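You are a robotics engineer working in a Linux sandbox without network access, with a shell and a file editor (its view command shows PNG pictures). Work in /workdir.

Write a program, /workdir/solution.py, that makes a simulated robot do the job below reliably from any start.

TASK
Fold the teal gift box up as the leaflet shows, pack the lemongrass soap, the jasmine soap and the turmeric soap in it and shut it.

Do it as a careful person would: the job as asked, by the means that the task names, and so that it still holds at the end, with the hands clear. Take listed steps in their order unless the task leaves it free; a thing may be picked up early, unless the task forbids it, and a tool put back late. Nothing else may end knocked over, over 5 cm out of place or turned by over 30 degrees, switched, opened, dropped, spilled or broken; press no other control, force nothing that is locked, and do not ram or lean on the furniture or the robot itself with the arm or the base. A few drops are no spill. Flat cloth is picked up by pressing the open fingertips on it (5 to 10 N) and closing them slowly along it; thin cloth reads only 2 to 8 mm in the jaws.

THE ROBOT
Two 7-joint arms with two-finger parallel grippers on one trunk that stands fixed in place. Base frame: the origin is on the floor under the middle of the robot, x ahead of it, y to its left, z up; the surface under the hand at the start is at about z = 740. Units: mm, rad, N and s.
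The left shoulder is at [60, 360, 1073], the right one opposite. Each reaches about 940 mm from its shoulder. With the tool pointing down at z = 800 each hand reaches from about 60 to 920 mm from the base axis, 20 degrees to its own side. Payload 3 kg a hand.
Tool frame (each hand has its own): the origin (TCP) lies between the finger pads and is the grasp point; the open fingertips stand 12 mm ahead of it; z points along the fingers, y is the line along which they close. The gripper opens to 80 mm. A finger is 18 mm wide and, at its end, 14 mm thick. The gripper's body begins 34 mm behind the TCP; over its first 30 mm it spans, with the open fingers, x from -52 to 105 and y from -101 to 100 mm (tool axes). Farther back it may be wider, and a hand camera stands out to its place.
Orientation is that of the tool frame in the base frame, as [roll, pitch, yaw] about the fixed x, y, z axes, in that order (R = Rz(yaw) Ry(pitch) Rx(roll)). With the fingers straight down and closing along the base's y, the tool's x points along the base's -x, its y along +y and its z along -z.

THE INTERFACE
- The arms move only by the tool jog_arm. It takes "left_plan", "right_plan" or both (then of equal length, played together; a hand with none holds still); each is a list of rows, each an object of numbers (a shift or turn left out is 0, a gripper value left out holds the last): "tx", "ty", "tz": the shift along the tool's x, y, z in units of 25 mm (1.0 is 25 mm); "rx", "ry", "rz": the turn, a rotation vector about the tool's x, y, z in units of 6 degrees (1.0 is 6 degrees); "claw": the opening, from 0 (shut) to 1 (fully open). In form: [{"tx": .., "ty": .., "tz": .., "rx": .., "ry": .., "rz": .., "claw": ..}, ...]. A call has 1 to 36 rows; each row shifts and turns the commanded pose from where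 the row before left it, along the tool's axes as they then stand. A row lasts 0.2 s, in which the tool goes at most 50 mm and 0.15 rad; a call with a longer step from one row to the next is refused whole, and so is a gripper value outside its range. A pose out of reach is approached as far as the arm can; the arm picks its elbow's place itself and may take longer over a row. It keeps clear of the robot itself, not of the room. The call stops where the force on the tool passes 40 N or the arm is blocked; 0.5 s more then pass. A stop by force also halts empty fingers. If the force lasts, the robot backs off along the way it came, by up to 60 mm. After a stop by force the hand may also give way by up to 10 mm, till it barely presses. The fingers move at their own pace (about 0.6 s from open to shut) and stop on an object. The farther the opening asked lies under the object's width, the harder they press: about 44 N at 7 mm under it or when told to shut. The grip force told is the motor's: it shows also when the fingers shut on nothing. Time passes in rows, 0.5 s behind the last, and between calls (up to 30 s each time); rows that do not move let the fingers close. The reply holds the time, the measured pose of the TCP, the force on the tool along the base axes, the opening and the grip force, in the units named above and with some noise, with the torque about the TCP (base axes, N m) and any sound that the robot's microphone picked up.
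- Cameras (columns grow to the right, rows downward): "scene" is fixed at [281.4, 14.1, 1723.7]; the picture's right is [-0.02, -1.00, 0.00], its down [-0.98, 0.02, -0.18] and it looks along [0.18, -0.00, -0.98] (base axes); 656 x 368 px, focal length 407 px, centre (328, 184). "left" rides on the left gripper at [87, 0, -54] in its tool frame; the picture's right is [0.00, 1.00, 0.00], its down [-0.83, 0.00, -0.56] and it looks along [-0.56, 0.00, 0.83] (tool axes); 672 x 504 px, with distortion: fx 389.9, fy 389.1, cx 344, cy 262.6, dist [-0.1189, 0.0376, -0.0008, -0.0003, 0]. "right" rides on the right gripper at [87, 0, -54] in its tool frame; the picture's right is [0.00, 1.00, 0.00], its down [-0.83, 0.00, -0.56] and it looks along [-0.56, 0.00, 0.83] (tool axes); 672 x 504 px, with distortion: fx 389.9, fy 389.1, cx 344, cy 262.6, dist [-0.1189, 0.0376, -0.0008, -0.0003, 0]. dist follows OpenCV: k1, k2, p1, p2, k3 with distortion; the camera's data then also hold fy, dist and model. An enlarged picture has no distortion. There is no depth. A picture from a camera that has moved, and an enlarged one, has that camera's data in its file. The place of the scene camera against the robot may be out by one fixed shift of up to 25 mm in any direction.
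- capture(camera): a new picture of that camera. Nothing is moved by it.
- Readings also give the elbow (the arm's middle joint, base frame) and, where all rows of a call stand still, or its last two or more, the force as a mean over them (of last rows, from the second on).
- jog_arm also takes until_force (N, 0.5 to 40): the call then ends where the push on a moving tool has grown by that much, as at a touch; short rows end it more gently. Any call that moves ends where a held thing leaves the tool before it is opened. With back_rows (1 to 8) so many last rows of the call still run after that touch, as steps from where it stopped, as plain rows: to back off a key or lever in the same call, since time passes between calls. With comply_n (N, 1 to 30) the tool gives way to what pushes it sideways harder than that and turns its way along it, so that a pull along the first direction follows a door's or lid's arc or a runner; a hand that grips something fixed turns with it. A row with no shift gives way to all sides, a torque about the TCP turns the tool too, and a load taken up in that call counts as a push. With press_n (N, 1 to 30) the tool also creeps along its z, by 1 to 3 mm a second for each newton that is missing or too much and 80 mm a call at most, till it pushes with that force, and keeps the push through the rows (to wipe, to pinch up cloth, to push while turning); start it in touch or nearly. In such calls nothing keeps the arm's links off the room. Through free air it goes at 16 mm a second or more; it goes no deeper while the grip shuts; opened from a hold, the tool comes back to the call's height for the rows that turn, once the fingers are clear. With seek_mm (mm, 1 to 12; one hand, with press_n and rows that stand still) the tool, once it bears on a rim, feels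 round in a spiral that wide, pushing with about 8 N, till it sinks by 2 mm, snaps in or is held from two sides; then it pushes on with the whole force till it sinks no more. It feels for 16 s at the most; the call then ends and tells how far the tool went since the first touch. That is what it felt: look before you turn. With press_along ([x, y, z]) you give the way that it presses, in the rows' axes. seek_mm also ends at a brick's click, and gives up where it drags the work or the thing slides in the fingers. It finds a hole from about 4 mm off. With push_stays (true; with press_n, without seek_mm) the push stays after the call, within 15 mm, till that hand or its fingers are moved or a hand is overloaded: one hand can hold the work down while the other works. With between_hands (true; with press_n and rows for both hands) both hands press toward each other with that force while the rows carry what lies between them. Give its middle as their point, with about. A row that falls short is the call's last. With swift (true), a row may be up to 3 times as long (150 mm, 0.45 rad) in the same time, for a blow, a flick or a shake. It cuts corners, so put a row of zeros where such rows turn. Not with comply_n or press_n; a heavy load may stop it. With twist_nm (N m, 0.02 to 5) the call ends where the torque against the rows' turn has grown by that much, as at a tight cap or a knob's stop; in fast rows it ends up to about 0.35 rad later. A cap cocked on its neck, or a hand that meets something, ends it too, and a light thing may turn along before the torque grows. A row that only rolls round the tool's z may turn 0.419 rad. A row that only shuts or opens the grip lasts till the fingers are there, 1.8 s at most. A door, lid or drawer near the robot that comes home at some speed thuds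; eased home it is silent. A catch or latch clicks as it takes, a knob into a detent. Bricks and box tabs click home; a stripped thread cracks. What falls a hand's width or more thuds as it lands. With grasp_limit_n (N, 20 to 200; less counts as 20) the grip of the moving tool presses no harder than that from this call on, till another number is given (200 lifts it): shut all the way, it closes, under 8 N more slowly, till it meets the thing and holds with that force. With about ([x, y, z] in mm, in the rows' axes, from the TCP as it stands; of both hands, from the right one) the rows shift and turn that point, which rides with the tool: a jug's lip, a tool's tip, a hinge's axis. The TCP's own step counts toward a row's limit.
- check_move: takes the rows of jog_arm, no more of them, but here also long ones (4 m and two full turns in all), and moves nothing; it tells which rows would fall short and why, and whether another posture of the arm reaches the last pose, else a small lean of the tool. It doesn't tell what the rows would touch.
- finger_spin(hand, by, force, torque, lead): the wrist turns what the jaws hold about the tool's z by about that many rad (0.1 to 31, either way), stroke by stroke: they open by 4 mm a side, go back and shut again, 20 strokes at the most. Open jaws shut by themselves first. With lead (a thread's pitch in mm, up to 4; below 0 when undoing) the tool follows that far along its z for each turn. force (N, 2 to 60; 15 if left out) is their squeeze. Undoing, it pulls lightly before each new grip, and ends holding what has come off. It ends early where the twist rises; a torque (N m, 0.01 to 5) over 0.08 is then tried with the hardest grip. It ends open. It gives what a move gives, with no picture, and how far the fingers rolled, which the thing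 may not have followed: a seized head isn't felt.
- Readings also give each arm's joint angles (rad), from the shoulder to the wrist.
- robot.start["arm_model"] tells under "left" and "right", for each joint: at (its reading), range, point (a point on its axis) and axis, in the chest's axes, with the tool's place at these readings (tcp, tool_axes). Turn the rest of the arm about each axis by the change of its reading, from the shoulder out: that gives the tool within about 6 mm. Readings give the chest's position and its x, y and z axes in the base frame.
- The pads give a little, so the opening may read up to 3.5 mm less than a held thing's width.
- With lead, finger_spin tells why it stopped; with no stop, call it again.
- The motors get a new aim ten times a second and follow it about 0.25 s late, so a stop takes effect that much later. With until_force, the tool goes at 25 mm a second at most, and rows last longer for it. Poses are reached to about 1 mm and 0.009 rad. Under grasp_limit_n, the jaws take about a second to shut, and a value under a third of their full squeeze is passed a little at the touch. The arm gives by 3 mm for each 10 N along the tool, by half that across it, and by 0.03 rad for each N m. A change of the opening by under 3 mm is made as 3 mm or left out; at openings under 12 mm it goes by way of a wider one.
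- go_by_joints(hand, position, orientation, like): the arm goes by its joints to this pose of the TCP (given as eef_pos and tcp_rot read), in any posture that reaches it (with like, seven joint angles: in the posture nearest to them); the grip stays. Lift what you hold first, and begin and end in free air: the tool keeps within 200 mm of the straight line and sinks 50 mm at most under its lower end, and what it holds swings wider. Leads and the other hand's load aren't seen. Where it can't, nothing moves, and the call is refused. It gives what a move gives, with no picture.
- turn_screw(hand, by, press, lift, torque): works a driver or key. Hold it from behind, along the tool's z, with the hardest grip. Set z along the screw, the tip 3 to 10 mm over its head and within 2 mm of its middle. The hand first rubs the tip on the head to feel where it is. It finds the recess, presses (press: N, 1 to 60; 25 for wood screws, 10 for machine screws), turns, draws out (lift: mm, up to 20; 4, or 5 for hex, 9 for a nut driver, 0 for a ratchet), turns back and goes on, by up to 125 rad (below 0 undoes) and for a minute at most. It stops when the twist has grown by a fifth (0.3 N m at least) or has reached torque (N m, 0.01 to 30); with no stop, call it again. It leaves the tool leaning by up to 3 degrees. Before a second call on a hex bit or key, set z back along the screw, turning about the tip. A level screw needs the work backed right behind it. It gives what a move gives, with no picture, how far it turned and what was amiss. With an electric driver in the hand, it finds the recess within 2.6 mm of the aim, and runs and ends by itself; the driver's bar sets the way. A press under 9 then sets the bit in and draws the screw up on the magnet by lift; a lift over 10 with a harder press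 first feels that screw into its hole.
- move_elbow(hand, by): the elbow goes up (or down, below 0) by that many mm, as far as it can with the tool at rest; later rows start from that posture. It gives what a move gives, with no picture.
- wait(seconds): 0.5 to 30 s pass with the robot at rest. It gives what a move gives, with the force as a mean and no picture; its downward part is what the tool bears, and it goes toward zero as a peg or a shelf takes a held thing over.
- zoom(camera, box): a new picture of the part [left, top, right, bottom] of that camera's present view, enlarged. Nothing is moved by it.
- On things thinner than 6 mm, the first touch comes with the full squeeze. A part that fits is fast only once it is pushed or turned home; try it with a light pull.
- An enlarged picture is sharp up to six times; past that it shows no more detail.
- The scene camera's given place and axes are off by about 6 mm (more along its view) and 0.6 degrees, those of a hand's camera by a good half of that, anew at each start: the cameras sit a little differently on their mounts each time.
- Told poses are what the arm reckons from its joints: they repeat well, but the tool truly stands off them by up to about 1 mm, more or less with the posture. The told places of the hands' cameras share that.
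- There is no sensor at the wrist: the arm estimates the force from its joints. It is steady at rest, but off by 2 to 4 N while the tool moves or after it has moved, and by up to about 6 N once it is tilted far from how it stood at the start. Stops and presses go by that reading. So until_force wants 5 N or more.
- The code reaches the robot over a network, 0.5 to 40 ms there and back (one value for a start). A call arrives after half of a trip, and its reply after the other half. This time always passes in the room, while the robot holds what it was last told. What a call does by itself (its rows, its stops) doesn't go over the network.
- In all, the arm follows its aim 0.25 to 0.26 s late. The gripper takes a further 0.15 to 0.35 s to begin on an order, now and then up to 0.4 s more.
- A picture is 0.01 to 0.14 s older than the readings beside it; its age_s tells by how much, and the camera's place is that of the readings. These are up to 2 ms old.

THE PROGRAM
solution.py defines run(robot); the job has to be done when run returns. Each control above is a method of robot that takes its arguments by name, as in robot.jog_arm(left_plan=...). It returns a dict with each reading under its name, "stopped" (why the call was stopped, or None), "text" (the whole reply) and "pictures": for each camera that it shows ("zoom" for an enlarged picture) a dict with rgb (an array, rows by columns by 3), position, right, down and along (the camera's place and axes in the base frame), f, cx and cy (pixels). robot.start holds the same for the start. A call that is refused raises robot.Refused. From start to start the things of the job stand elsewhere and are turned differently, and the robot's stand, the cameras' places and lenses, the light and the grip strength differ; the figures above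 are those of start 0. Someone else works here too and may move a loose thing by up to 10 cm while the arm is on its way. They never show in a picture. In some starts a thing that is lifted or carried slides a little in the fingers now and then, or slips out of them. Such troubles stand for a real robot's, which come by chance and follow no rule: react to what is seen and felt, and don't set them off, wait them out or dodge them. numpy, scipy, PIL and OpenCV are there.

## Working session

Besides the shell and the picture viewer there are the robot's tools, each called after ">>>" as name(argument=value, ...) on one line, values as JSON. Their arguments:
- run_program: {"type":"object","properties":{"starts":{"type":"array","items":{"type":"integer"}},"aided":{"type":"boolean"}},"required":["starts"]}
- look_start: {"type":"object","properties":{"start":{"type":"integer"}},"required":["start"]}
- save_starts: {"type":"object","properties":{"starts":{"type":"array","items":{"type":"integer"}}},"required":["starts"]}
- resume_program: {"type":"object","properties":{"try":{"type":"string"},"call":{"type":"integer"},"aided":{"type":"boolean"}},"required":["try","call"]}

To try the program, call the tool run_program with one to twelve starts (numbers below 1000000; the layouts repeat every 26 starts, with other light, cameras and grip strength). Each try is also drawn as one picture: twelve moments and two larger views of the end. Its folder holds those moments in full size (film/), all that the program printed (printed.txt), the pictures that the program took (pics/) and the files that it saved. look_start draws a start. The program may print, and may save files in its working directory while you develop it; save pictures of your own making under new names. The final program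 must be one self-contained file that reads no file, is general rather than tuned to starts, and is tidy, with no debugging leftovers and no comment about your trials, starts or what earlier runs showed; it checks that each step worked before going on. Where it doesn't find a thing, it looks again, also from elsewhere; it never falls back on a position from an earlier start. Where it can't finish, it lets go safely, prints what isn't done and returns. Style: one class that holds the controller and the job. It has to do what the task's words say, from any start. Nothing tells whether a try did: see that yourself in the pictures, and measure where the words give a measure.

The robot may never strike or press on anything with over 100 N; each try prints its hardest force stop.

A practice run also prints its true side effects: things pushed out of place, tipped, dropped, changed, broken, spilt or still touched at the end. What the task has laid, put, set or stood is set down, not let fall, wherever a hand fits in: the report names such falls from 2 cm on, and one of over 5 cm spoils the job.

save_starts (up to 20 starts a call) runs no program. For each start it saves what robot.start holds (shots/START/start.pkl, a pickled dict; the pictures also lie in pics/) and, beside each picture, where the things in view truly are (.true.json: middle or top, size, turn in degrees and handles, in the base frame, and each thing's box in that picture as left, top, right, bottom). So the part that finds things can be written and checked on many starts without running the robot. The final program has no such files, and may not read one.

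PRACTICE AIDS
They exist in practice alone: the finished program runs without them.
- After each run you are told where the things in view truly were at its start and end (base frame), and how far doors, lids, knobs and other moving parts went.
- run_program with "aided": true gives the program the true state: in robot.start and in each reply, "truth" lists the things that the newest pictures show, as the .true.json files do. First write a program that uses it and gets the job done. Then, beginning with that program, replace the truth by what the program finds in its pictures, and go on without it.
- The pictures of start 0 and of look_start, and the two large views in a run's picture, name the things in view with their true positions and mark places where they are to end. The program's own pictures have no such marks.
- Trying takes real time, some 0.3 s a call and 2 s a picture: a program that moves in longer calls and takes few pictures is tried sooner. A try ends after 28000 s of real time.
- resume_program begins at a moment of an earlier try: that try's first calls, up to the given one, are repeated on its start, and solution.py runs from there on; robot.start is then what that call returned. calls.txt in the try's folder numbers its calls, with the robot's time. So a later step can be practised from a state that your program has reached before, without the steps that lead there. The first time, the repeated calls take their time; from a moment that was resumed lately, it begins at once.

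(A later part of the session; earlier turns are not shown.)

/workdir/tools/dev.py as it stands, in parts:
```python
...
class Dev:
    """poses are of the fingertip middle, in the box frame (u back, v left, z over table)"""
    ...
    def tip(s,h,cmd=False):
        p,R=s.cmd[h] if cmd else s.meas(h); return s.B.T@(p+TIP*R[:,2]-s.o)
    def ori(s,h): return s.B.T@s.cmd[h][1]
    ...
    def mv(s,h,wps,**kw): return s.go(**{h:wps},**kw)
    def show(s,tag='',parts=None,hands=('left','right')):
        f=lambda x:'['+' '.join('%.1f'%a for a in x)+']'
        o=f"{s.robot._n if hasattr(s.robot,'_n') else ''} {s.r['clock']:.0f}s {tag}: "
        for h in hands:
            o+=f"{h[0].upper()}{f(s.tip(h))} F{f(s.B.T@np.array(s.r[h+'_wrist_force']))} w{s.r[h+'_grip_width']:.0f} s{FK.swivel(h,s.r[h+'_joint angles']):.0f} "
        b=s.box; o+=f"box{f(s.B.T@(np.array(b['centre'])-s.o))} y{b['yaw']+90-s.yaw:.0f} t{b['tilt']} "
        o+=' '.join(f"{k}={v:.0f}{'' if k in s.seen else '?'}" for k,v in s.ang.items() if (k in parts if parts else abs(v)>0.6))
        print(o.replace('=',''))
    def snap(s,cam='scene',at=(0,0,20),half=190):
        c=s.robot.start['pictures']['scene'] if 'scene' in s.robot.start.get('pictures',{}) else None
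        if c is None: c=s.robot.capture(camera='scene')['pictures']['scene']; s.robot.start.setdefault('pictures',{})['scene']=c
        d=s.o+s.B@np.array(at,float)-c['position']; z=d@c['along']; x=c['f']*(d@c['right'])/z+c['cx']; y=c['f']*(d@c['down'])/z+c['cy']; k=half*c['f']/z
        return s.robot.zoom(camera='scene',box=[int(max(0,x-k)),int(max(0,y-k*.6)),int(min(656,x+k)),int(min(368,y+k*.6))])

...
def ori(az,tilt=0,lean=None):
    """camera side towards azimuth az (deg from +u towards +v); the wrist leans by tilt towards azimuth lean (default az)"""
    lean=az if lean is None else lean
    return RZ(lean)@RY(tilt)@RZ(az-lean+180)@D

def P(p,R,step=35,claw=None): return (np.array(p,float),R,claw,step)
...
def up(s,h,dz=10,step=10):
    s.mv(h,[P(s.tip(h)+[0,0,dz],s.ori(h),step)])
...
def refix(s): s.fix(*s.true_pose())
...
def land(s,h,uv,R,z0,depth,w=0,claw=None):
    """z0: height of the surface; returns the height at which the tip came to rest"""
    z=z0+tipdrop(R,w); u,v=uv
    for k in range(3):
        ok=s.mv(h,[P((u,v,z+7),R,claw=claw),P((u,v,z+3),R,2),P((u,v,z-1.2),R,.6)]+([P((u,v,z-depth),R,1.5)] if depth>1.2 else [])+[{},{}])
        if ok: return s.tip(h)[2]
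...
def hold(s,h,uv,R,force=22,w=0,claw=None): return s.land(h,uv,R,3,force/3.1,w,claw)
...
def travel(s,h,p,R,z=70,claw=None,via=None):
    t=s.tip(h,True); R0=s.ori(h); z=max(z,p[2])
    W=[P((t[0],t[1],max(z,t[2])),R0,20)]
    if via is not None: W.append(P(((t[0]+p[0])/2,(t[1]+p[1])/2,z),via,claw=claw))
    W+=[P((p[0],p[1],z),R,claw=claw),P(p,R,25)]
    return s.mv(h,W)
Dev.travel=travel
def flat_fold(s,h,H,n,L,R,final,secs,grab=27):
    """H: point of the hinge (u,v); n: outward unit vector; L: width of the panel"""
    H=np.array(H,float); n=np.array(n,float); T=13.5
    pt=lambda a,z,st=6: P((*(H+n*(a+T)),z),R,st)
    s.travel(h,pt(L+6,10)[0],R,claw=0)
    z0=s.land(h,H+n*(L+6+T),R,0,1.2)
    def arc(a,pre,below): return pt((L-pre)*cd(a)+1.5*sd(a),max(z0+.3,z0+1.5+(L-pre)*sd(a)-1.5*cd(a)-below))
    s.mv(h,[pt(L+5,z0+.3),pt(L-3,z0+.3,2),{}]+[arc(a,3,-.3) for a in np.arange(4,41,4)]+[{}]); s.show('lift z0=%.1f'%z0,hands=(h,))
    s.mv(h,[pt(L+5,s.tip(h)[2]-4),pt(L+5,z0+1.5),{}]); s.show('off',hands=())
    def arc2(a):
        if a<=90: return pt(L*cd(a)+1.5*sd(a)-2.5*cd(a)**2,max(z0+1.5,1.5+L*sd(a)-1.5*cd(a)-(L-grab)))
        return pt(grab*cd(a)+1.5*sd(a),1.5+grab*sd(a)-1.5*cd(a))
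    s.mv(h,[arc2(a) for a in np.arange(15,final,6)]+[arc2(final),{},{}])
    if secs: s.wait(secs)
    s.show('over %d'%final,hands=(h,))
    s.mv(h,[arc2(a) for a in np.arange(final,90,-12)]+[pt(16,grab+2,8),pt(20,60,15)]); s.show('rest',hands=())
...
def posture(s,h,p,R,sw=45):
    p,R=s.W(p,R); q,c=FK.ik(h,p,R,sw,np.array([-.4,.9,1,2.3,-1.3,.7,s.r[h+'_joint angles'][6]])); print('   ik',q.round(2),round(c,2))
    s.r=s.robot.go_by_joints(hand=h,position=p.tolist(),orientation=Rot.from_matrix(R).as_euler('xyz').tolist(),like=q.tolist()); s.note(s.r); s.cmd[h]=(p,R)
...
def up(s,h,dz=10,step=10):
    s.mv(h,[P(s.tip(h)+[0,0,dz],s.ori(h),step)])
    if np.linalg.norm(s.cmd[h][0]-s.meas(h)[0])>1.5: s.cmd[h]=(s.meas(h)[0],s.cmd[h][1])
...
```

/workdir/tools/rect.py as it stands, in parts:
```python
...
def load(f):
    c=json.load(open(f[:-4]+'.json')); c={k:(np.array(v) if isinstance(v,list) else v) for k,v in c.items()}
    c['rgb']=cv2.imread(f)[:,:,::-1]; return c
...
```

```bash
cd /workdir; cat solution.py; echo ------; cat runs/026_start12/solution.py; echo -----; cat tools/geo.py; echo ----; cat tools/chain.py; echo ----; cat tools/fk.py; echo ---; cat tools/rect.py; cat tools/poses.json
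```

```text
import sys; sys.path.insert(0,'/workdir/tools')
from dev import *
def run(robot):
    d=Dev(robot); d.refix(); R=d.ori('right'); U,V,Z=d.tip('right'); K=('FW','WT','IW','RS','RFE')
    pt=lambda z,st=3,claw=None:P((U,V,z),R,st,claw)
    def sh(t): d.show(t,hands=('right',),parts=()); print('    ',{k:d.ang[k] for k in K},d.r['right_grasp_force'],d.r['right_grip_width'])
    d.wait(2); sh('w')
    for z in (2,0,-2,-4):
        d.mv('right',[pt(z,.7),{},{}]); sh('z%d'%z)
    d.mv('right',[pt(5,2),{'claw':20},{},{}]); sh('open')
    d.mv('right',[pt(70,10)]); sh('end')
------
import sys; sys.path.insert(0,'/workdir/tools')
from dev import *
def run(robot):
    d=Dev(robot); d.refix(); print(d.o,d.yaw)
    A=ori(180); HL=ori(90,8); HR=ori(-90,8)
    d.posture('right',(-20,-155,150),A); d.posture('left',(20,150,150),HL); d.refix()
    d.travel('left',(28,45,20),HL,claw=0); d.hold('left',(28,45),HL)
    d.flat_fold('right',(-22,-96.5),(0,-1),39,A,156,8)
    d.travel('right',(20,-130,110),HR); d.up('left',10,3); d.travel('left',(-20,155,110),A); d.posture('left',(-20,155,110),A)
    d.refix(); d.travel('right',(28,-45,20),HR); d.hold('right',(28,-45),HR)
    d.flat_fold('left',(-22,96.5),(0,1),39,A,156,8)
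    d.travel('left',(-90,130,90),ori(90))
    d.up('right',10,3); d.hold('right',(0,-64),HR,18)
    d.ear('left',-1,1,146,6)
    d.ear('left',1,1,146,6)
    d.travel('left',(0,150,90),HL); d.up('right',10,3); d.travel('right',(-90,-150,90),ori(-90)); d.refix(); 
    d.travel('left',(0,64,20),HL,claw=0); d.hold('left',(0,64),HL,18)
    d.ear('right',1,-1,146,6)
    d.ear('right',-1,-1,146,6)
    d.travel('right',(-170,-58,90),ori(-90)); d.up('left',10,3)
    H=ori(0,18); d.travel('left',(28,66,20),H); d.refix(); d.hold('left',(28,66),H,24); d.show('hold')
    pt,on,W=d.front('right',-58,ori(-90))
    d.up('left',10,3); d.mv('left',[P((35,70,60),d.ori('left'),15),P((60,170,70),d.ori('left'))]); d.show('released',hands=('right',))
    d.mv('right',[on(86,90),pt(-26,40,3,W),{}]); d.show('flat',hands=('right',))
    d.mv('right',[pt(-23,28,3,W),{}]); d.show('28',hands=('right',))
    d.mv('right',[pt(-21,15,3,W),{}]); d.show('15',hands=('right',))
    d.mv('right',[pt(-58+13.5,15,2,0,0),{},{},{}]); d.show('pinch',hands=('right',))
    d.mv('right',[{'claw':30},pt(-58+13.5,70,10)]); d.show('end',hands=('right',)); d.snap()
-----
import json,glob,numpy as np,sys
sys.path.insert(0,'tools')
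from dev import SHORT
obs=[]
for s in range(26):
    T={}
    for f in glob.glob(f'shots/{s}/pics/*.true.json'):
        d=json.load(open(f))
        for t in (d if isinstance(d,list) else d['things']): T[t['name']]=t
    o={}
    for n,t in T.items():
        if n=='teal gift box': o['B']=t['centre'][:2]; yaw=t['yaw']+90
        elif 'now' in t:
            k=SHORT[n[14:]]; o[k+'p']=t['pivot'][:2]; o[k+'c']=t['centre'][:2]
            if 'handles' in t: o[k+'h']=t['handles'][0][:2]
    obs.append((o,yaw))
def R(a): a=np.radians(a); return np.array([[np.cos(a),-np.sin(a)],[np.sin(a),np.cos(a)]])
pose=[(np.array(o['B']),y) for o,y in obs]
for it in range(10):
    M={}
    for (o,_),(c,y) in zip(obs,pose):
        for k,p in o.items(): M.setdefault(k,[]).append(R(y).T@(np.array(p)-c))
    S={k:np.std(v,0) for k,v in M.items()}; N={k:len(v) for k,v in M.items()}
    M={k:np.mean(v,0) for k,v in M.items()}
    pose=[]
    for o,_ in obs:
        A=np.array([M[k] for k in o]); B=np.array([o[k] for k in o]); a=A-A.mean(0); b=B-B.mean(0)
        y=np.degrees(np.arctan2((a[:,0]*b[:,1]-a[:,1]*b[:,0]).sum(),(a*b).sum())); pose.append((B.mean(0)-R(y)@A.mean(0),y))
for k in sorted(M): print(k,M[k].round(1),S[k].round(1),N[k],end=' | ')
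print()
json.dump([[*c,y] for c,y in pose],open('tools/poses.json','w'))
for s,(c,y) in enumerate(pose): print(s,c.round(1),round(y,2),end=' | ')
----
import numpy as np
from scipy.optimize import brentq
def ang(t): return t if t<14 else (t-8.7)/.38
def solve(L,F,phi,cap=90):
    th=np.zeros(3)
    for it in range(3000):
        c=np.cumsum(th); P=np.vstack([[0,0],np.cumsum(np.c_[-np.cos(np.radians(c)),np.sin(np.radians(c))]*np.array(L)[:,None],0)])
        M=F*(np.cos(np.radians(phi))*(P[3,1]-P[:3,1])+np.sin(np.radians(phi))*(P[:3,0]-P[3,0]))
        n=np.array([max(0,ang(m)) for m in M]); n[0]=min(n[0],cap); th+=.05*(n-th)
    return th,P[3]
for L,k,Fs in (((39,7,39.5),5.5,(1,2,2.3,2.6,3,3.4,4,5)),((39,113,29.5),5.5,(.5,.8,1,1.2,1.4,1.6,2))):
  for phi in (40,25):
    print(L,phi)
    for F in Fs:
        th,e=solve(L,F/k,phi); print('  F',F,th.round(),e.round(),'r',np.hypot(*e).round(1),'a',np.degrees(np.arctan2(e[1],-e[0])).round())
----
import pickle,numpy as np
from scipy.spatial.transform import Rotation as Rot
M=pickle.load(open('/workdir/shots/0/start.pkl','rb'))['arm_model']
def fk(h,q):
    m=M[h]; R=np.eye(3); t=np.zeros(3); out=[]
    for p,ax,at,a in zip(np.array(m['point']),np.array(m['axis']),m['at'],q):
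        out.append((R@p+t+[0,0,1073],R@ax))
        S=Rot.from_rotvec(ax/np.linalg.norm(ax)*(a-at)).as_matrix()
        t=t+R@(p-S@p); R=R@S
    return out,R@np.array(m['tcp'])+t+[0,0,1073],R@np.array(m['tool_axes']).T
def swivel(h,q):
    o,_,_=fk(h,q); S,E,W=o[0][0],o[3][0],o[4][0]; a=(W-S)/np.linalg.norm(W-S); e=E-S-a*((E-S)@a); up=np.array([0,0,1.])-a*a[2]; up/=np.linalg.norm(up)
    out=np.cross(a,up)*(1 if h=='right' else -1); return np.degrees(np.arctan2(e@out,e@up))
def ik(h,p,R,sw,q0):
    from scipy.optimize import least_squares
    def f(q):
        _,a,S=fk(h,q); return np.r_[a-p,200*Rot.from_matrix(S@R.T).as_rotvec(),swivel(h,q)-sw]
    lo,hi=np.array(M[h]['range']).T
    r=least_squares(f,np.clip(q0,lo+.01,hi-.01),bounds=(lo,hi)); return r.x,r.cost
if __name__=='__main__':
    for h,q in (('left',[0.276, 0.469, 0.421, 2.538, 1.061, -0.021, -1.826]),('right',[0.621, 0.23, 0.065, 2.571, -0.042, 0.342, 0.557])):
        o,p,R=fk(h,q); print(h,p.round(),swivel(h,q),[a.round().tolist() for a,b in o[3:]])
    print(M['left']['range'])
    for x in (400,500):
      for h,y in (('right',-50),('left',50)):
        q=np.array(M[h]['at'])
        for sw in (0,20,40,60):
            q,c=ik(h,np.array([x,y,760.]),np.diag([-1.,1,-1]),sw,q); o,_,_=fk(h,q); print(h,x,sw,q.round(2),round(c,3),o[3][0].round(),o[4][0].round())
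---
import cv2,json,numpy as np
def load(f):
    c=json.load(open(f[:-4]+'.json')); c={k:(np.array(v) if isinstance(v,list) else v) for k,v in c.items()}
    c['rgb']=cv2.imread(f)[:,:,::-1]; return c
def project(c,P):
    d=P-c['position']; x=d@c['right']; y=d@c['down']; z=d@c['along']
    z=np.where(z<1,1e-3,z)
    x=x/z;y=y/z
    if 'dist' in c:
        k1,k2,p1,p2,k3=c['dist']; r2=x*x+y*y; s=1+k1*r2+k2*r2*r2+k3*r2**3
        x,y=x*s+2*p1*x*y+p2*(r2+2*x*x), y*s+p1*(r2+2*y*y)+2*p2*x*y
    return np.stack([c['f']*x+c['cx'],c.get('fy',c['f'])*y+c['cy']],-1)
def rect(c,o,yaw,ur,vr,z,s):
    u=np.arange(ur[1],ur[0],-1/s); v=np.arange(vr[1],vr[0],-1/s)
    U,V=np.meshgrid(u,v,indexing='ij'); a=np.radians(yaw)
    P=np.stack([o[0]+U*np.cos(a)-V*np.sin(a),o[1]+U*np.sin(a)+V*np.cos(a),0*U+z],-1)
    q=project(c,P).astype(np.float32)
    return cv2.remap(c['rgb'],q[...,0]-.5,q[...,1]-.5,cv2.INTER_LINEAR)
[[399.79630250641026, 65.19471933667606, 9.51888315713601], [489.2212491413731, -67.24634281940584, 11.695711388633864], [455.20057173662485, -158.31242422496067, -3.2201631356292815], [384.9496612795521, -36.76997154009909, -15.647782520498263], [491.3184273872693, -45.800106707355205, 49.0838054605098], [437.9780016992776, -40.75573951922682, -166.89455061533732], [446.06930833083743, 113.8637098797079, -47.354607198251344], [489.11049881086075, -127.22861401760085, 124.40625580626717], [553.4697662158634, -82.25269909825421, -147.25128005969734], [591.7155960702236, 46.5966238495042, 23.787563987081008], [419.20172447639703, -248.2110741571896, 100.35748453464655], [359.84697808204663, -173.7016322074502, -12.661458187731174], [513.7985222112728, -57.397027767998196, 13.52732912791003], [439.77525239818095, 145.1466312898593, 13.8808943549066], [410.75348926876177, 28.166709374519087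, 8.88985672213326], [378.7994014376617, 35.70479565293485, 37.38439211983226], [434.86219407639703, -24.20669244178091, 31.499929435198947], [421.49152819531287, -1.6273796165461043, 11.922870431356259], [414.06433561282444, -62.41805057549229, -19.591513761301453], [417.2786956920947, -83.80370919188934, -24.393483603769628], [411.32667261530105, -28.698641309004262, -19.602263277491843], [517.8752374694984, -178.9799712420147, -16.00651662453768], [331.3036997031511, -62.12595960129807, 0.8589945249164181], [389.52947419469183, -8.856853530644802, -8.864352575893719], [501.5702563591036, -12.984994490642716, 177.28462631974585], [572.7965495977904, -22.99585106058587, -8.984794641311398]]
```

```bash
cd /workdir; ls v pics start0/pics shots/12/pics; python3 -c "
import json
d=json.load(open('shots/12/pics/000_scene.true.json'))
for t in (d if isinstance(d,list) else d['things']): print(t)
"
```

```text
pics:

shots/12/pics:
000_left.json
000_left.png
000_left.true.json
000_right.json
000_right.png
000_right.true.json
000_scene.json
000_scene.png
000_scene.true.json

start0/pics:
000_left.json
000_left.png
000_right.json
000_right.png
000_scene.json
000_scene.png

v:
m.png
m2.png
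ortho.png
{'name': 'teal gift box', 'centre': [514.0, -57.0, 741.0], 'size': [193.0, 123.0, 3.0], 'yaw': -76.0, 'tilt': 0, 'foot_top_z': [740.0, 743.0], 'box': [249, 155, 313, 231]}
{'name': 'lemongrass soap', 'centre': [485.0, 247.0, 752.0], 'size': [44.0, 68.0, 24.0], 'yaw': -11.0, 'tilt': 0, 'foot_top_z': [740.0, 764.0], 'box': [212, 280, 244, 312]}
{'name': 'teal gift box inside', 'top': [515.0, -57.0, 743.0], 'size': [166.0, 86.0], 'yaw': -76.0}
{'name': 'jasmine soap', 'centre': [645.0, 323.0, 752.0], 'size': [44.0, 68.0, 24.0], 'yaw': -120.0, 'tilt': 0, 'foot_top_z': [740.0, 764.0]}
{'name': 'turmeric soap', 'centre': [412.0, -336.0, 752.0], 'size': [44.0, 68.0, 24.0], 'yaw': -154.0, 'tilt': 0, 'foot_top_z': [740.0, 764.0], 'box': [352, 116, 369, 140]}
{'name': 'teal gift box right side', 'centre': [541.0, -170.0, 741.0], 'moves': 'turns', 'axis': [-0.97, -0.23, 0.0], 'pivot': [536.0, -151.0, 741.0], 'now': 0.0, 'shut_open': [90.0, 0.0], 'box': [272, 144, 316, 166]}
{'name': 'teal gift box right back ear', 'centre': [619.0, -151.0, 741.0], 'handles': [[634.0, -143.0, 741.0]], 'moves': 'turns', 'axis': [0.23, -0.97, 0.0], 'pivot': [598.0, -157.0, 741.0], 'now': 0.0, 'shut_open': [90.0, 0.0], 'box': [257, 142, 276, 155]}
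{'name': 'teal gift box right front ear', 'centre': [461.0, -189.0, 741.0], 'handles': [[442.0, -190.0, 741.0]], 'moves': 'turns', 'axis': [-0.23, 0.97, 0.0], 'pivot': [485.0, -184.0, 741.0], 'now': 0.0, 'shut_open': [90.0, 0.0], 'box': [312, 155, 331, 170]}
{'name': 'teal gift box back wall', 'centre': [593.0, -38.0, 741.0], 'moves': 'turns', 'axis': [0.23, -0.97, 0.0], 'pivot': [574.0, -43.0, 741.0], 'now': -0.0, 'shut_open': [90.0, 0.0], 'box': [235, 152, 271, 219]}
{'name': 'teal gift box front wall', 'centre': [435.0, -76.0, 741.0], 'moves': 'turns', 'axis': [-0.23, 0.97, 0.0], 'pivot': [454.0, -72.0, 741.0], 'now': -0.0, 'shut_open': [90.0, 0.0], 'box': [293, 166, 326, 235]}
{'name': 'teal gift box right lid wing', 'centre': [694.0, -123.0, 741.0], 'handles': [[704.0, -130.0, 741.0]], 'moves': 'turns', 'axis': [-0.97, -0.23, 0.0], 'pivot': [688.0, -110.0, 741.0], 'now': 0.0, 'shut_open': [90.0, 0.0], 'box': [223, 136, 256, 153]}
{'name': 'teal gift box wall top', 'centre': [412.0, -82.0, 741.0], 'moves': 'turns', 'axis': [-0.23, 0.97, 0.0], 'pivot': [416.0, -81.0, 741.0], 'now': -0.0, 'shut_open': [90.0, 0.0], 'box': [307, 171, 328, 234]}
{'name': 'teal gift box lid', 'centre': [667.0, -20.0, 741.0], 'moves': 'turns', 'axis': [0.23, -0.97, 0.0], 'pivot': [611.0, -34.0, 741.0], 'now': -0.0, 'shut_open': [90.0, 0.0], 'box': [197, 143, 258, 214]}
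{'name': 'teal gift box inner wall', 'centre': [391.0, -87.0, 741.0], 'handles': [[380.0, -90.0, 741.0]], 'moves': 'turns', 'axis': [-0.23, 0.97, 0.0], 'pivot': [409.0, -83.0, 741.0], 'now': 0.0, 'shut_open': [90.0, 0.0], 'box': [309, 172, 340, 237]}
{'name': 'teal gift box left back ear', 'centre': [565.0, 74.0, 741.0], 'handles': [[582.0, 70.0, 741.0]], 'moves': 'turns', 'axis': [0.23, -0.97, 0.0], 'pivot': [543.0, 70.0, 741.0], 'now': 0.0, 'shut_open': [90.0, 0.0], 'box': [231, 216, 250, 232]}
{'name': 'teal gift box left lid wing', 'centre': [644.0, 83.0, 741.0], 'handles': [[650.0, 94.0, 741.0]], 'moves': 'turns', 'axis': [0.97, 0.23, 0.0], 'pivot': [645.0, 69.0, 741.0], 'now': 0.0, 'shut_open': [90.0, 0.0], 'box': [199, 203, 234, 220]}
```

View /workdir/start0/pics/000_scene.png

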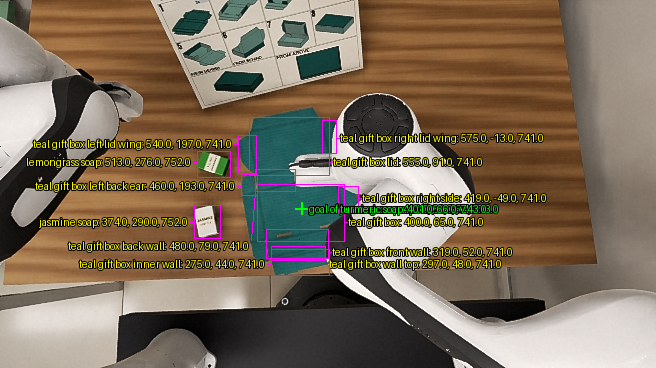

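```bash
cd /workdir; cat > solution.py <<'E'
import sys; sys.path.insert(0,'/workdir/tools')
from dev import *
def run(robot):
    d=Dev(robot); d.refix(); d.show('start')
    A=ori(180); HL=ori(90,8); HR=ori(-90,8)
    d.travel('right',(0,-220,120),ori(-90),claw=0)
    d.travel('left',(0,0,50),ori(0),z=100,claw=80); d.land('left',(0,0),ori(0),3,3.5); d.show('press',parts=())
    z=d.tip('left',True)[2]
    d.mv('left',[P((-70,0,z),ori(0),5),{}]); d.show('slid',parts=())
    d.up('left',10,3); d.travel('left',(100,150,120),HL,z=100,claw=0); d.refix()
    d.posture('left',(100,150,120),HL); d.posture('right',(100,-170,120),A); d.refix()
    d.travel('left',(118,45,20),HL,claw=0); d.hold('left',(118,45),HL)
    d.flat_fold('right',(168,-91.85),(0,-1),30.5,A,165,8,grab=21)
    d.travel('right',(118,-130,110),HR); d.up('left',10,3); d.travel('left',(150,155,110),A); d.posture('left',(150,155,110),A)
    d.refix(); d.travel('right',(118,-45,20),HR); d.hold('right',(118,-45),HR)
    d.flat_fold('left',(168,91.85),(0,1),30.5,A,165,8,grab=21)
    d.travel('left',(118,150,110),HL); d.up('right',10,3); d.travel('right',(240,-100,110),ori(-90)); d.refix()
    d.travel('left',(122,55,20),HL); d.hold('left',(122,55),HL)
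    d.flat_fold('right',(213.5,-22),(1,0),29.5,ori(-90),165,8,grab=21)
    d.up('left',10,3); d.travel('left',(60,200,110),HL); d.travel('right',(150,-200,110),ori(-90)); d.show('end'); d.snap(at=(80,0,20))
E
cat runs/030_start12/calls.txt | tail -5
```

```text
77 251.3 s jog_arm
78 252.9 s jog_arm
79 254.4 s jog_arm
80 256.8 s jog_arm
81 258.9 s jog_arm
```

>>> resume_program(try="030_start12", call=81, aided=true)

```text
start 12: the program crashed; ended at 376 s after 36 calls; force stops 1, the hardest at 40 N; side effects: gift box lid is still touched; picture: runs/031_start12/film.png
truly, at the start (base frame, mm): teal gift box middle [514.0, -57.0, 741.0], turned -76.0 degrees; lemongrass soap middle [485.0, 247.0, 752.0], turned -11.0 degrees; teal gift box inside top [515.0, -57.0, 743.0], turned -76.0 degrees; jasmine soap middle [645.0, 323.0, 752.0], turned -120.0 degrees; turmeric soap middle [412.0, -336.0, 752.0], turned -154.0 degrees; teal gift box right side middle [541.0, -170.0, 741.0], turned to 0.0 degrees (shut 90.0, open 0.0); teal gift box right back ear middle [619.0, -151.0, 741.0], turned to 0.0 degrees (shut 90.0, open 0.0); teal gift box right front ear middle [461.0, -189.0, 741.0], turned to 0.0 degrees (shut 90.0, open 0.0); teal gift box back wall middle [593.0, -38.0, 741.0], turned to -0.0 degrees (shut 90.0, open 0.0); teal gift box front wall middle [435.0, -76.0, 741.0], turned to -0.0 degrees (shut 90.0, open 0.0); teal gift box right lid wing middle [694.0, -123.0, 741.0], turned to 0.0 degrees (shut 90.0, open 0.0); teal gift box wall top middle [412.0, -82.0, 741.0], turned to -0.0 degrees (shut 90.0, open 0.0); teal gift box lid middle [667.0, -20.0, 741.0], turned to -0.0 degrees (shut 90.0, open 0.0); teal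 gift box inner wall middle [391.0, -87.0, 741.0], turned to 0.0 degrees (shut 90.0, open 0.0); teal gift box left back ear middle [565.0, 74.0, 741.0], turned to 0.0 degrees (shut 90.0, open 0.0); teal gift box left lid wing middle [644.0, 83.0, 741.0], turned to 0.0 degrees (shut 90.0, open 0.0)
truly, at the end (base frame, mm): teal gift box middle [465.0, -72.0, 742.0], turned -76.0 degrees; lemongrass soap middle [485.0, 247.0, 752.0], turned -11.0 degrees; teal gift box inside top [467.0, -72.0, 743.0], turned -76.0 degrees; jasmine soap middle [645.0, 323.0, 752.0], turned -120.0 degrees; turmeric soap middle [412.0, -336.0, 752.0], turned -154.0 degrees; teal gift box lid flap middle [688.0, -19.0, 742.0], turned to 0.0 degrees (shut 90.0, open 0.0); teal gift box left lid wing middle [599.0, 53.0, 756.0], turned to 94.4 degrees (shut 90.0, open 0.0); teal gift box left back ear middle [506.0, 14.0, 762.0], turned to 85.5 degrees (shut 90.0, open 0.0); teal gift box lid middle [618.0, -36.0, 741.0], turned to 0.1 degrees (shut 90.0, open 0.0); teal gift box back wall middle [544.0, -53.0, 742.0], turned to -0.1 degrees (shut 90.0, open 0.0); teal gift box right lid wing middle [642.0, -123.0, 756.0], turned to 94.9 degrees (shut 90.0, open 0.0); teal gift box left side middle [442.0, 22.0, 761.0], turned to 88.3 degrees (shut 90.0, open 0.0); teal gift box right back ear middle [541.0, -131.0, 762.0], turned to 85.1 degrees (shut 90.0, open 0.0); leaflet middle [891.0, -89.0, 873.0], turned -83.0 degrees; teal gift box inner wall middle [412.0, -85.0, 763.0], turned to 98.8 degrees (shut 90.0, open 0.0); teal gift box wall top middle [408.0, -86.0, 781.0], turned to 80.0 degrees (shut 90.0, open 0.0)
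truly, parts that move: teal gift box right side turns from 90 (shut) to 0 (open) degrees: 0 at the start, 0 to 88.3 on the way, 88.3 at the end; teal gift box right back ear turns from 90 (shut) to 0 (open) degrees: 0 at the start, 0 to 85.1 on the way, 85.1 at the end; teal gift box right front ear turns from 90 (shut) to 0 (open) degrees: 0 at the start, 0 to 89.5 on the way, 89.5 at the end; teal gift box back wall turns from 90 (shut) to 0 (open) degrees: -0 at the start, -0.2 to -0 on the way, -0.1 at the end; teal gift box front wall turns from 90 (shut) to 0 (open) degrees: -0 at the start, -0 to 89.9 on the way, 89.3 at the end; teal gift box right lid wing turns from 90 (shut) to 0 (open) degrees: 0 at the start, 0 to 159.4 on the way, 94.9 at the end; teal gift box wall top turns from 90 (shut) to 0 (open) degrees: -0 at the start, -0 to 80.3 on the way, 80 at the end; teal gift box lid turns from 90 (shut) to 0 (open) degrees: -0 at the start, -0 to 0.1 on the way, 0.1 at the end
1 259s start: L[61.1 169.8 69.8] F[-0.5 0.5 1.9] w0 s69 R[-58.0 -56.0 68.7] F[-0.6 1.0 -0.4] w20 s57 box[-0.2 -0.3 2.0] y0 t0 RFE90 WT80 IW99 FW89 RS88 LBE86 LS88 RBE85
4 268s press: L[-0.8 0.7 3.6] F[-1.4 3.0 10.2] w80 s63 R[-0.7 -219.9 120.7] F[-0.4 0.7 0.4] w0 s59 box[-0.2 -0.3 1.0] y0 t0 RFE90 WT80 IW99 FW89 RS88 LBE86 LS88 RBE85
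5 272s slid: L[-69.3 1.0 3.8] F[2.4 0.7 9.5] w80 s64 R[-0.7 -220.1 120.6] F[0.2 0.8 0.0] w0 s59 box[-54.0 -1.5 1.0] y0 t0 RFE90 WT80 IW99 FW89 RS88 LBE86 LS88 RBE85
   ik [-0.8   0.84  1.26  2.27 -1.06  0.79 -0.16] 0.0
   ik [-0.89  0.85  1.22  2.11 -1.02  0.97  0.67] 0.0
14 296s lift z00.2: R[169.0 -130.8 17.8] F[0.8 -4.5 -0.6] w0 s48 box[0.7 -0.5 2.0] y0 t0 RFE90? WT80 IW99 FW89 RS88 LBE86 LS88 RBE85 RW33
15 298s off: box[0.7 -0.5 2.0] y0 t0 RFE90? WT80 IW99 FW89 RS88 LBE86 LS88 RBE85 RW12
   CLEARANCE hands 5 l7/body floor 14 fin
17 313s over 165: R[168.4 -84.1 10.6] F[-0.4 1.0 4.4] w0 s49 box[1.4 -1.7 2.0] y0 t0 RFE90? WT80 IW99 FW89 RS88 LBE86 LS88 RBE85 RW159
   CLEARANCE hands 5 l7/body floor 14 fin
18 316s rest: box[1.4 -1.7 2.0] y0 t0 RFE90? WT80 IW99 FW89 RS88 LBE86 LS88 RBE85 RW95
   ik [-0.67  0.87  1.18  2.08 -1.03  0.97  1.34] 0.0
27 341s lift z00.9: L[169.4 131.0 17.5] F[0.5 6.3 -1.1] w0 s43 box[0.4 0.7 2.0] y-0 t0 RFE90 WT80 IW99 FW89? RS88 LBE86 LS88 RBE85 LW31 RW95
28 343s off: box[0.4 0.7 2.0] y-0 t0 RFE90 WT80 IW99 FW89? RS88 LBE86 LS88 RBE85 LW10 RW95
   CLEARANCE hands 5 l7/body floor 14 fin
30 358s over 165: L[168.7 84.0 11.1] F[-0.3 -0.8 4.5] w0 s45 box[1.3 0.4 2.0] y-1 t0 RFE90 WT80 IW99 FW89? RS88 LBE86 LS88 RBE85 LW159 RW95
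   CLEARANCE hands 5 l7/body floor 14 fin
31 361s rest: box[1.3 0.4 2.0] y-1 t0 RFE90 WT80 IW99 FW89? RS88 LBE86 LS88 RBE85 LW94 RW95
   STOP stopped in row 7 (right hand): the force on the tool passed its limit at 40 N (the readings are from after the stop); the commanded pose is now the measured one
37 376s stop: L[122.2 55.7 5.0] F[0.6 0.7 2.2] w0 s56 R[262.8 -21.9 17.4] F[-0.4 -0.1 1.0] w0 s61 box[-0.2 0.5 2.0] y0 t0 RFE90? WT80 IW99 FW89 RS88? LBE86 LS88 RBE85 LW94 RW95
stop
```

```bash
cd /workdir; tail -8 runs/031_start12/calls.txt; ls runs/031_start12 runs/031_start12/film; tail -3 runs/031_start12/printed.txt
```

```text
110 357.7 s wait
111 360.7 s jog_arm
112 364.4 s jog_arm
113 366.2 s jog_arm
114 368.8 s jog_arm
115 370.5 s jog_arm
116 374.3 s jog_arm
117 376.4 s jog_arm
runs/031_start12:
calls.txt
film
film.png
printed.txt
solution.py

runs/031_start12/film:
00_244s.png
01_257s.png
02_257s.png
03_272s.png
04_287s.png
05_305s.png
06_305s.png
07_322s.png
08_341s.png
09_361s.png
10_361s.png
11_376s.png
   STOP stopped in row 7 (right hand): the force on the tool passed its limit at 40 N (the readings are from after the stop); the commanded pose is now the measured one
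37 376s stop: L[122.2 55.7 5.0] F[0.6 0.7 2.2] w0 s56 R[262.8 -21.9 17.4] F[-0.4 -0.1 1.0] w0 s61 box[-0.2 0.5 2.0] y0 t0 RFE90? WT80 IW99 FW89 RS88? LBE86 LS88 RBE85 LW94 RW95
stop
```

View /workdir/runs/031_start12/film.png

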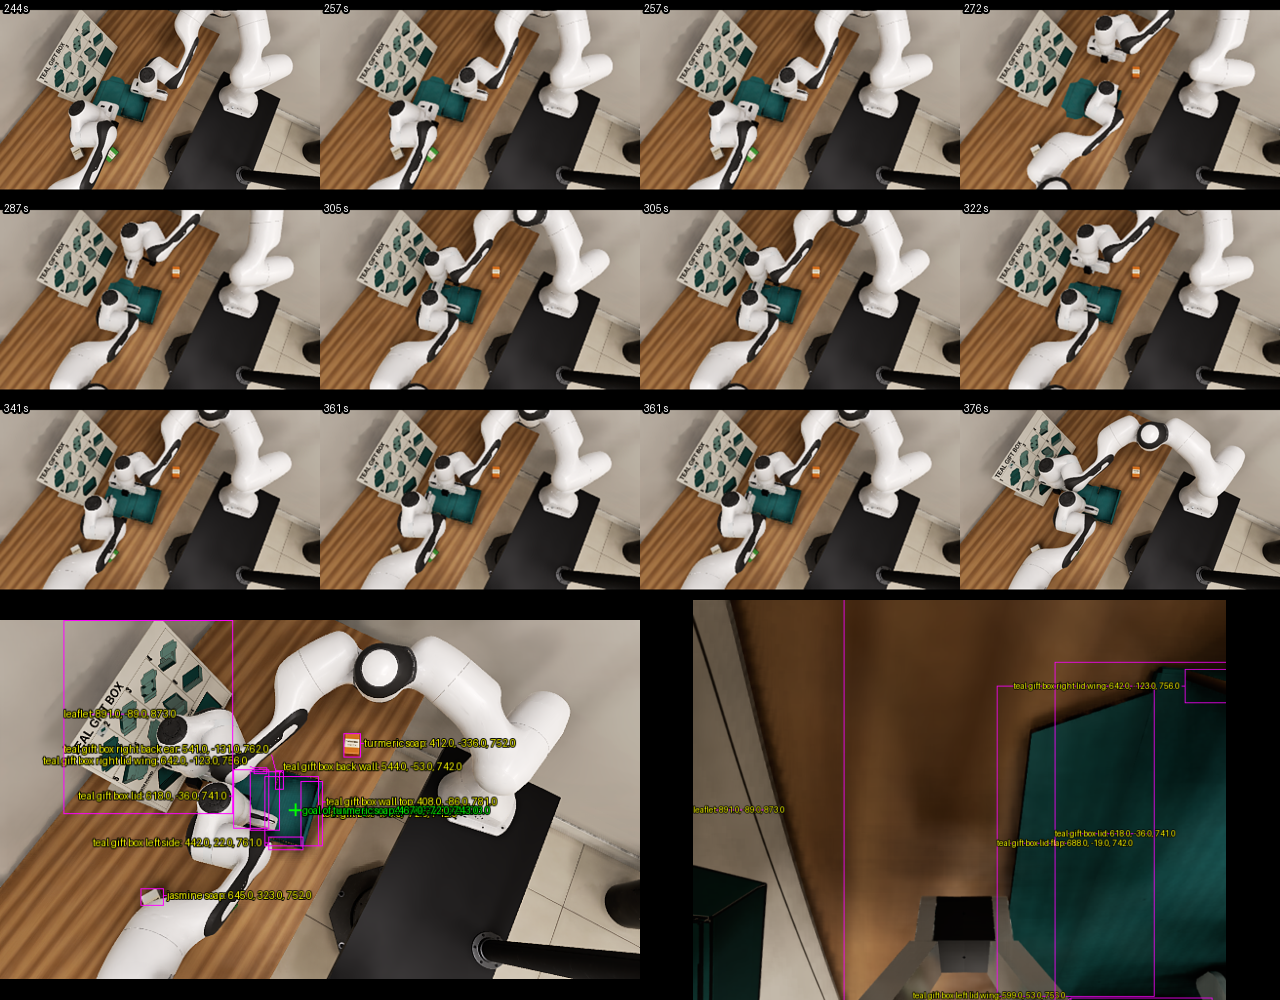

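```bash
cd /workdir; grep -ho '"name": "leaflet"[^}]*' shots/12/pics/*.true.json shots/0/pics/*.true.json; python3 - <<'E'
import json,glob
for s in range(26):
    T={}
    for f in glob.glob(f'shots/{s}/pics/*.true.json'):
        d=json.load(open(f))
        for t in (d if isinstance(d,list) else d['things']): T[t['name']]=t
    t=T.get('leaflet'); print(s,t and (t['centre'],t['size'],t['yaw'],t['tilt'],t['foot_top_z']))
E
```

```text
0 None
1 None
2 None
3 ([799.0, 70.0, 873.0], [420.0, 193.0, 265.0], -90.0, 0, [740.0, 1005.0])
4 ([894.0, -121.0, 873.0], [420.0, 193.0, 265.0], -89.0, 0, [740.0, 1005.0])
5 ([777.0, 6.0, 873.0], [420.0, 193.0, 265.0], -99.0, 0, [740.0, 1005.0])
6 None
7 None
8 None
9 None
10 None
11 None
12 None
13 ([802.0, 16.0, 873.0], [420.0, 193.0, 265.0], -92.0, 0, [740.0, 1005.0])
14 ([765.0, 110.0, 873.0], [420.0, 193.0, 265.0], -77.0, 0, [740.0, 1005.0])
15 ([759.0, 90.0, 873.0], [420.0, 193.0, 265.0], -87.0, 0, [740.0, 1005.0])
16 ([891.0, -106.0, 873.0], [420.0, 193.0, 265.0], -91.0, 0, [740.0, 1005.0])
17 None
18 ([814.0, -15.0, 873.0], [420.0, 193.0, 265.0], -91.0, 0, [740.0, 1005.0])
19 ([804.0, -170.0, 873.0], [420.0, 193.0, 265.0], -92.0, 0, [740.0, 1005.0])
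20 ([835.0, -151.0, 873.0], [420.0, 193.0, 265.0], -91.0, 0, [740.0, 1005.0])
21 None
22 ([786.0, 66.0, 873.0], [420.0, 193.0, 265.0], -90.0, 0, [740.0, 1005.0])
23 ([737.0, -106.0, 873.0], [420.0, 193.0, 265.0], -100.0, 0, [740.0, 1005.0])
24 ([872.0, -81.0, 873.0], [420.0, 193.0, 265.0], -89.0, 0, [740.0, 1005.0])
25 None
```

```bash
cd /workdir; cat >> tools/dev.py <<'E'
def drag(s,h,du):
    R=ori(-90); s.travel(h,(-57.5,0,26),R,z=80,claw=34); s.mv(h,[{'claw':0},{}]); s.show('drag grip',hands=(h,))
    s.mv(h,[P((-57.5+du,0,26),R,12),{},{'claw':30},P((-57.5+du,0,80),R,20)]); s.show('dragged',hands=(h,)); s.refix()
Dev.drag=drag
E
cat > solution.py <<'E'
import sys; sys.path.insert(0,'/workdir/tools')
from dev import *
def run(robot):
    d=Dev(robot); d.refix(); d.show('start')
    A=ori(180); HL=ori(90,8); HR=ori(-90,8)
    d.up('right',10,3); d.drag('right',-60)
    d.travel('right',(240,-100,110),ori(-90),claw=0); d.refix()
    d.travel('left',(122,55,20),HL); d.hold('left',(122,55),HL)
    d.flat_fold('right',(213.5,-22),(1,0),29.5,ori(-90),165,8,grab=21)
    d.up('left',10,3); d.travel('left',(60,200,110),HL); d.travel('right',(150,-200,110),ori(-90)); d.show('end'); d.snap(at=(80,0,20))
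E
```

```text
(no output)
```

>>> resume_program(try="031_start12", call=112, aided=true)

```text
start 12: the program ran to its end; ended at 418 s after 19 calls; force stops 0; side effects: none; picture: runs/032_start12/film.png
truly, at the start (base frame, mm): teal gift box middle [514.0, -57.0, 741.0], turned -76.0 degrees; lemongrass soap middle [485.0, 247.0, 752.0], turned -11.0 degrees; teal gift box inside top [515.0, -57.0, 743.0], turned -76.0 degrees; jasmine soap middle [645.0, 323.0, 752.0], turned -120.0 degrees; turmeric soap middle [412.0, -336.0, 752.0], turned -154.0 degrees; teal gift box right side middle [541.0, -170.0, 741.0], turned to 0.0 degrees (shut 90.0, open 0.0); teal gift box right back ear middle [619.0, -151.0, 741.0], turned to 0.0 degrees (shut 90.0, open 0.0); teal gift box right front ear middle [461.0, -189.0, 741.0], turned to 0.0 degrees (shut 90.0, open 0.0); teal gift box back wall middle [593.0, -38.0, 741.0], turned to -0.0 degrees (shut 90.0, open 0.0); teal gift box front wall middle [435.0, -76.0, 741.0], turned to -0.0 degrees (shut 90.0, open 0.0); teal gift box right lid wing middle [694.0, -123.0, 741.0], turned to 0.0 degrees (shut 90.0, open 0.0); teal gift box wall top middle [412.0, -82.0, 741.0], turned to -0.0 degrees (shut 90.0, open 0.0); teal gift box lid middle [667.0, -20.0, 741.0], turned to -0.0 degrees (shut 90.0, open 0.0); teal gift box inner wall middle [391.0, -87.0, 741.0], turned to 0.0 degrees (shut 90.0, open 0.0); teal gift box left back ear middle [565.0, 74.0, 741.0], turned to 0.0 degrees (shut 90.0, open 0.0); teal gift box left lid wing middle [644.0, 83.0, 741.0], turned to 0.0 degrees (shut 90.0, open 0.0)
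truly, at the end (base frame, mm): teal gift box middle [407.0, -80.0, 742.0], turned -79.0 degrees; lemongrass soap middle [485.0, 247.0, 752.0], turned -11.0 degrees; teal gift box inside top [408.0, -80.0, 743.0], turned -79.0 degrees; jasmine soap middle [645.0, 323.0, 752.0], turned -120.0 degrees; turmeric soap middle [412.0, -336.0, 752.0], turned -154.0 degrees; teal gift box right lid wing middle [581.0, -139.0, 756.0], turned to 94.9 degrees (shut 90.0, open 0.0); teal gift box left side middle [389.0, 15.0, 761.0], turned to 88.3 degrees (shut 90.0, open 0.0); teal gift box left back ear middle [452.0, 5.0, 762.0], turned to 85.5 degrees (shut 90.0, open 0.0); teal gift box left lid wing middle [547.0, 39.0, 756.0], turned to 94.3 degrees (shut 90.0, open 0.0); teal gift box right back ear middle [480.0, -142.0, 762.0], turned to 85.1 degrees (shut 90.0, open 0.0); teal gift box right side middle [425.0, -175.0, 761.0], turned to 88.3 degrees (shut 90.0, open 0.0); teal gift box lid middle [561.0, -51.0, 741.0], turned to 0.0 degrees (shut 90.0, open 0.0); teal gift box back wall middle [487.0, -65.0, 742.0], turned to -0.1 degrees (shut 90.0, open 0.0); teal gift box lid flap middle [632.0, -37.0, 742.0], turned to 0.1 degrees (shut 90.0, open 0.0); teal gift box wall top middle [349.0, -91.0, 781.0], turned to 79.6 degrees (shut 90.0, open 0.0); teal gift box inner wall middle [353.0, -90.0, 763.0], turned to 99.2 degrees (shut 90.0, open 0.0)
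truly, parts that move: teal gift box right side turns from 90 (shut) to 0 (open) degrees: 0 at the start, 0 to 88.3 on the way, 88.3 at the end; teal gift box right back ear turns from 90 (shut) to 0 (open) degrees: 0 at the start, 0 to 85.1 on the way, 85.1 at the end; teal gift box right front ear turns from 90 (shut) to 0 (open) degrees: 0 at the start, 0 to 89.5 on the way, 89.5 at the end; teal gift box back wall turns from 90 (shut) to 0 (open) degrees: -0 at the start, -0.1 to -0 on the way, -0.1 at the end; teal gift box front wall turns from 90 (shut) to 0 (open) degrees: -0 at the start, -0 to 89.5 on the way, 89.3 at the end; teal gift box right lid wing turns from 90 (shut) to 0 (open) degrees: 0 at the start, 0 to 159.4 on the way, 94.9 at the end; teal gift box wall top turns from 90 (shut) to 0 (open) degrees: -0 at the start, -0 to 80 on the way, 79.6 at the end; teal gift box lid turns from 90 (shut) to 0 (open) degrees: -0 at the start, -0 to 0.1 on the way, 0 at the end
1 364s start: L[110.1 151.4 110.1] F[-0.8 -0.1 0.0] w0 s55 R[113.7 -45.8 3.6] F[-4.9 -2.8 16.6] w0 s62 box[-4.7 -0.4 2.0] y-1 t0 RW95 RBE85 RS88 LW94 LBE86 LS88 RFE90 IW99 WT80
4 370s drag grip: R[-57.0 0.0 27.4] F[-0.3 -0.1 1.3] w9 s56 box[1.6 0.2 2.0] y-1 t0 RW95? RBE85 RS88 LW94 LBE86 LS88 RFE90 IW100 WT80 FW90
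5 373s dragged: R[-116.7 -0.6 81.5] F[0.1 -0.0 -0.1] w30 s54 box[-58.8 1.3 2.0] y0 t0 RW95? RBE85 RS88 LW94 LBE86 LS88 RFE90 IW99 WT80 FW89
11 391s lift z00.0: R[248.4 -22.2 18.0] F[-0.3 1.2 1.0] w0 s60 box[-3.6 3.1 2.0] y-2 t0 RW95 RBE85 RS88 LW94 LBE86 LS88 RFE90? IW99 WT80 FW89
12 393s off: box[-3.6 3.1 2.0] y-2 t0 RW95 RBE85 RS88 LW94 LBE86 LS88 RFE90? IW99 WT80 FW89
14 408s over 165: R[207.1 -22.3 9.7] F[0.1 0.6 0.8] w0 s60 box[-4.1 5.3 2.0] y-3 t0 RW95 RBE85 RS88 LW94 LBE86 LS88 RFE90? IW99 WT80 FW89
15 411s rest: box[-4.1 5.3 2.0] y-3 t0 RW95 RBE85 RS88 LW94 LBE86 LS88 RFE90? IW99 WT80 FW89
18 418s end: L[59.6 199.5 111.0] F[0.5 0.6 0.7] w0 s52 R[150.1 -201.3 109.8] F[-0.6 -0.4 0.6] w0 s58 box[-4.1 5.3 2.0] y-3 t0 RW95 RBE85 RS88 LW94 LBE86 LS88 RFE90? IW99 WT80 FW89
```

```bash
cd /workdir; python3 - <<'E'
import re
s=open('tools/dev.py').read()
s=s.replace("def flat_fold(s,h,H,n,L,R,final,secs,grab=27):","def flat_fold(s,h,H,n,L,R,final,secs,grab=27,T=13.5):").replace("n=np.array(n,float); T=13.5","n=np.array(n,float)")
open('tools/dev.py','w').write(s)
E
cat > solution.py <<'E'
import sys; sys.path.insert(0,'/workdir/tools')
from dev import *
def run(robot):
    d=Dev(robot); d.refix(); d.show('start')
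    H=ori(180,10)
    d.travel('left',(200,200,110),ori(0),claw=0)
    d.travel('right',(116,-24,45),H,z=110,claw=80); d.posture('right',(116,-24,45),H); d.refix(); d.hold('right',(116,-24),H)
    d.travel('left',(260,24,110),ori(0),claw=0)
    d.flat_fold('left',(213.5,24),(1,0),29.5,ori(0),165,8,grab=21,T=8.8)
    d.travel('left',(260,200,110),ori(0)); d.up('right',10,3); d.travel('right',(100,-200,110),ori(180)); d.show('end'); d.snap(at=(80,0,20))
E
```

```text
(no output)
```

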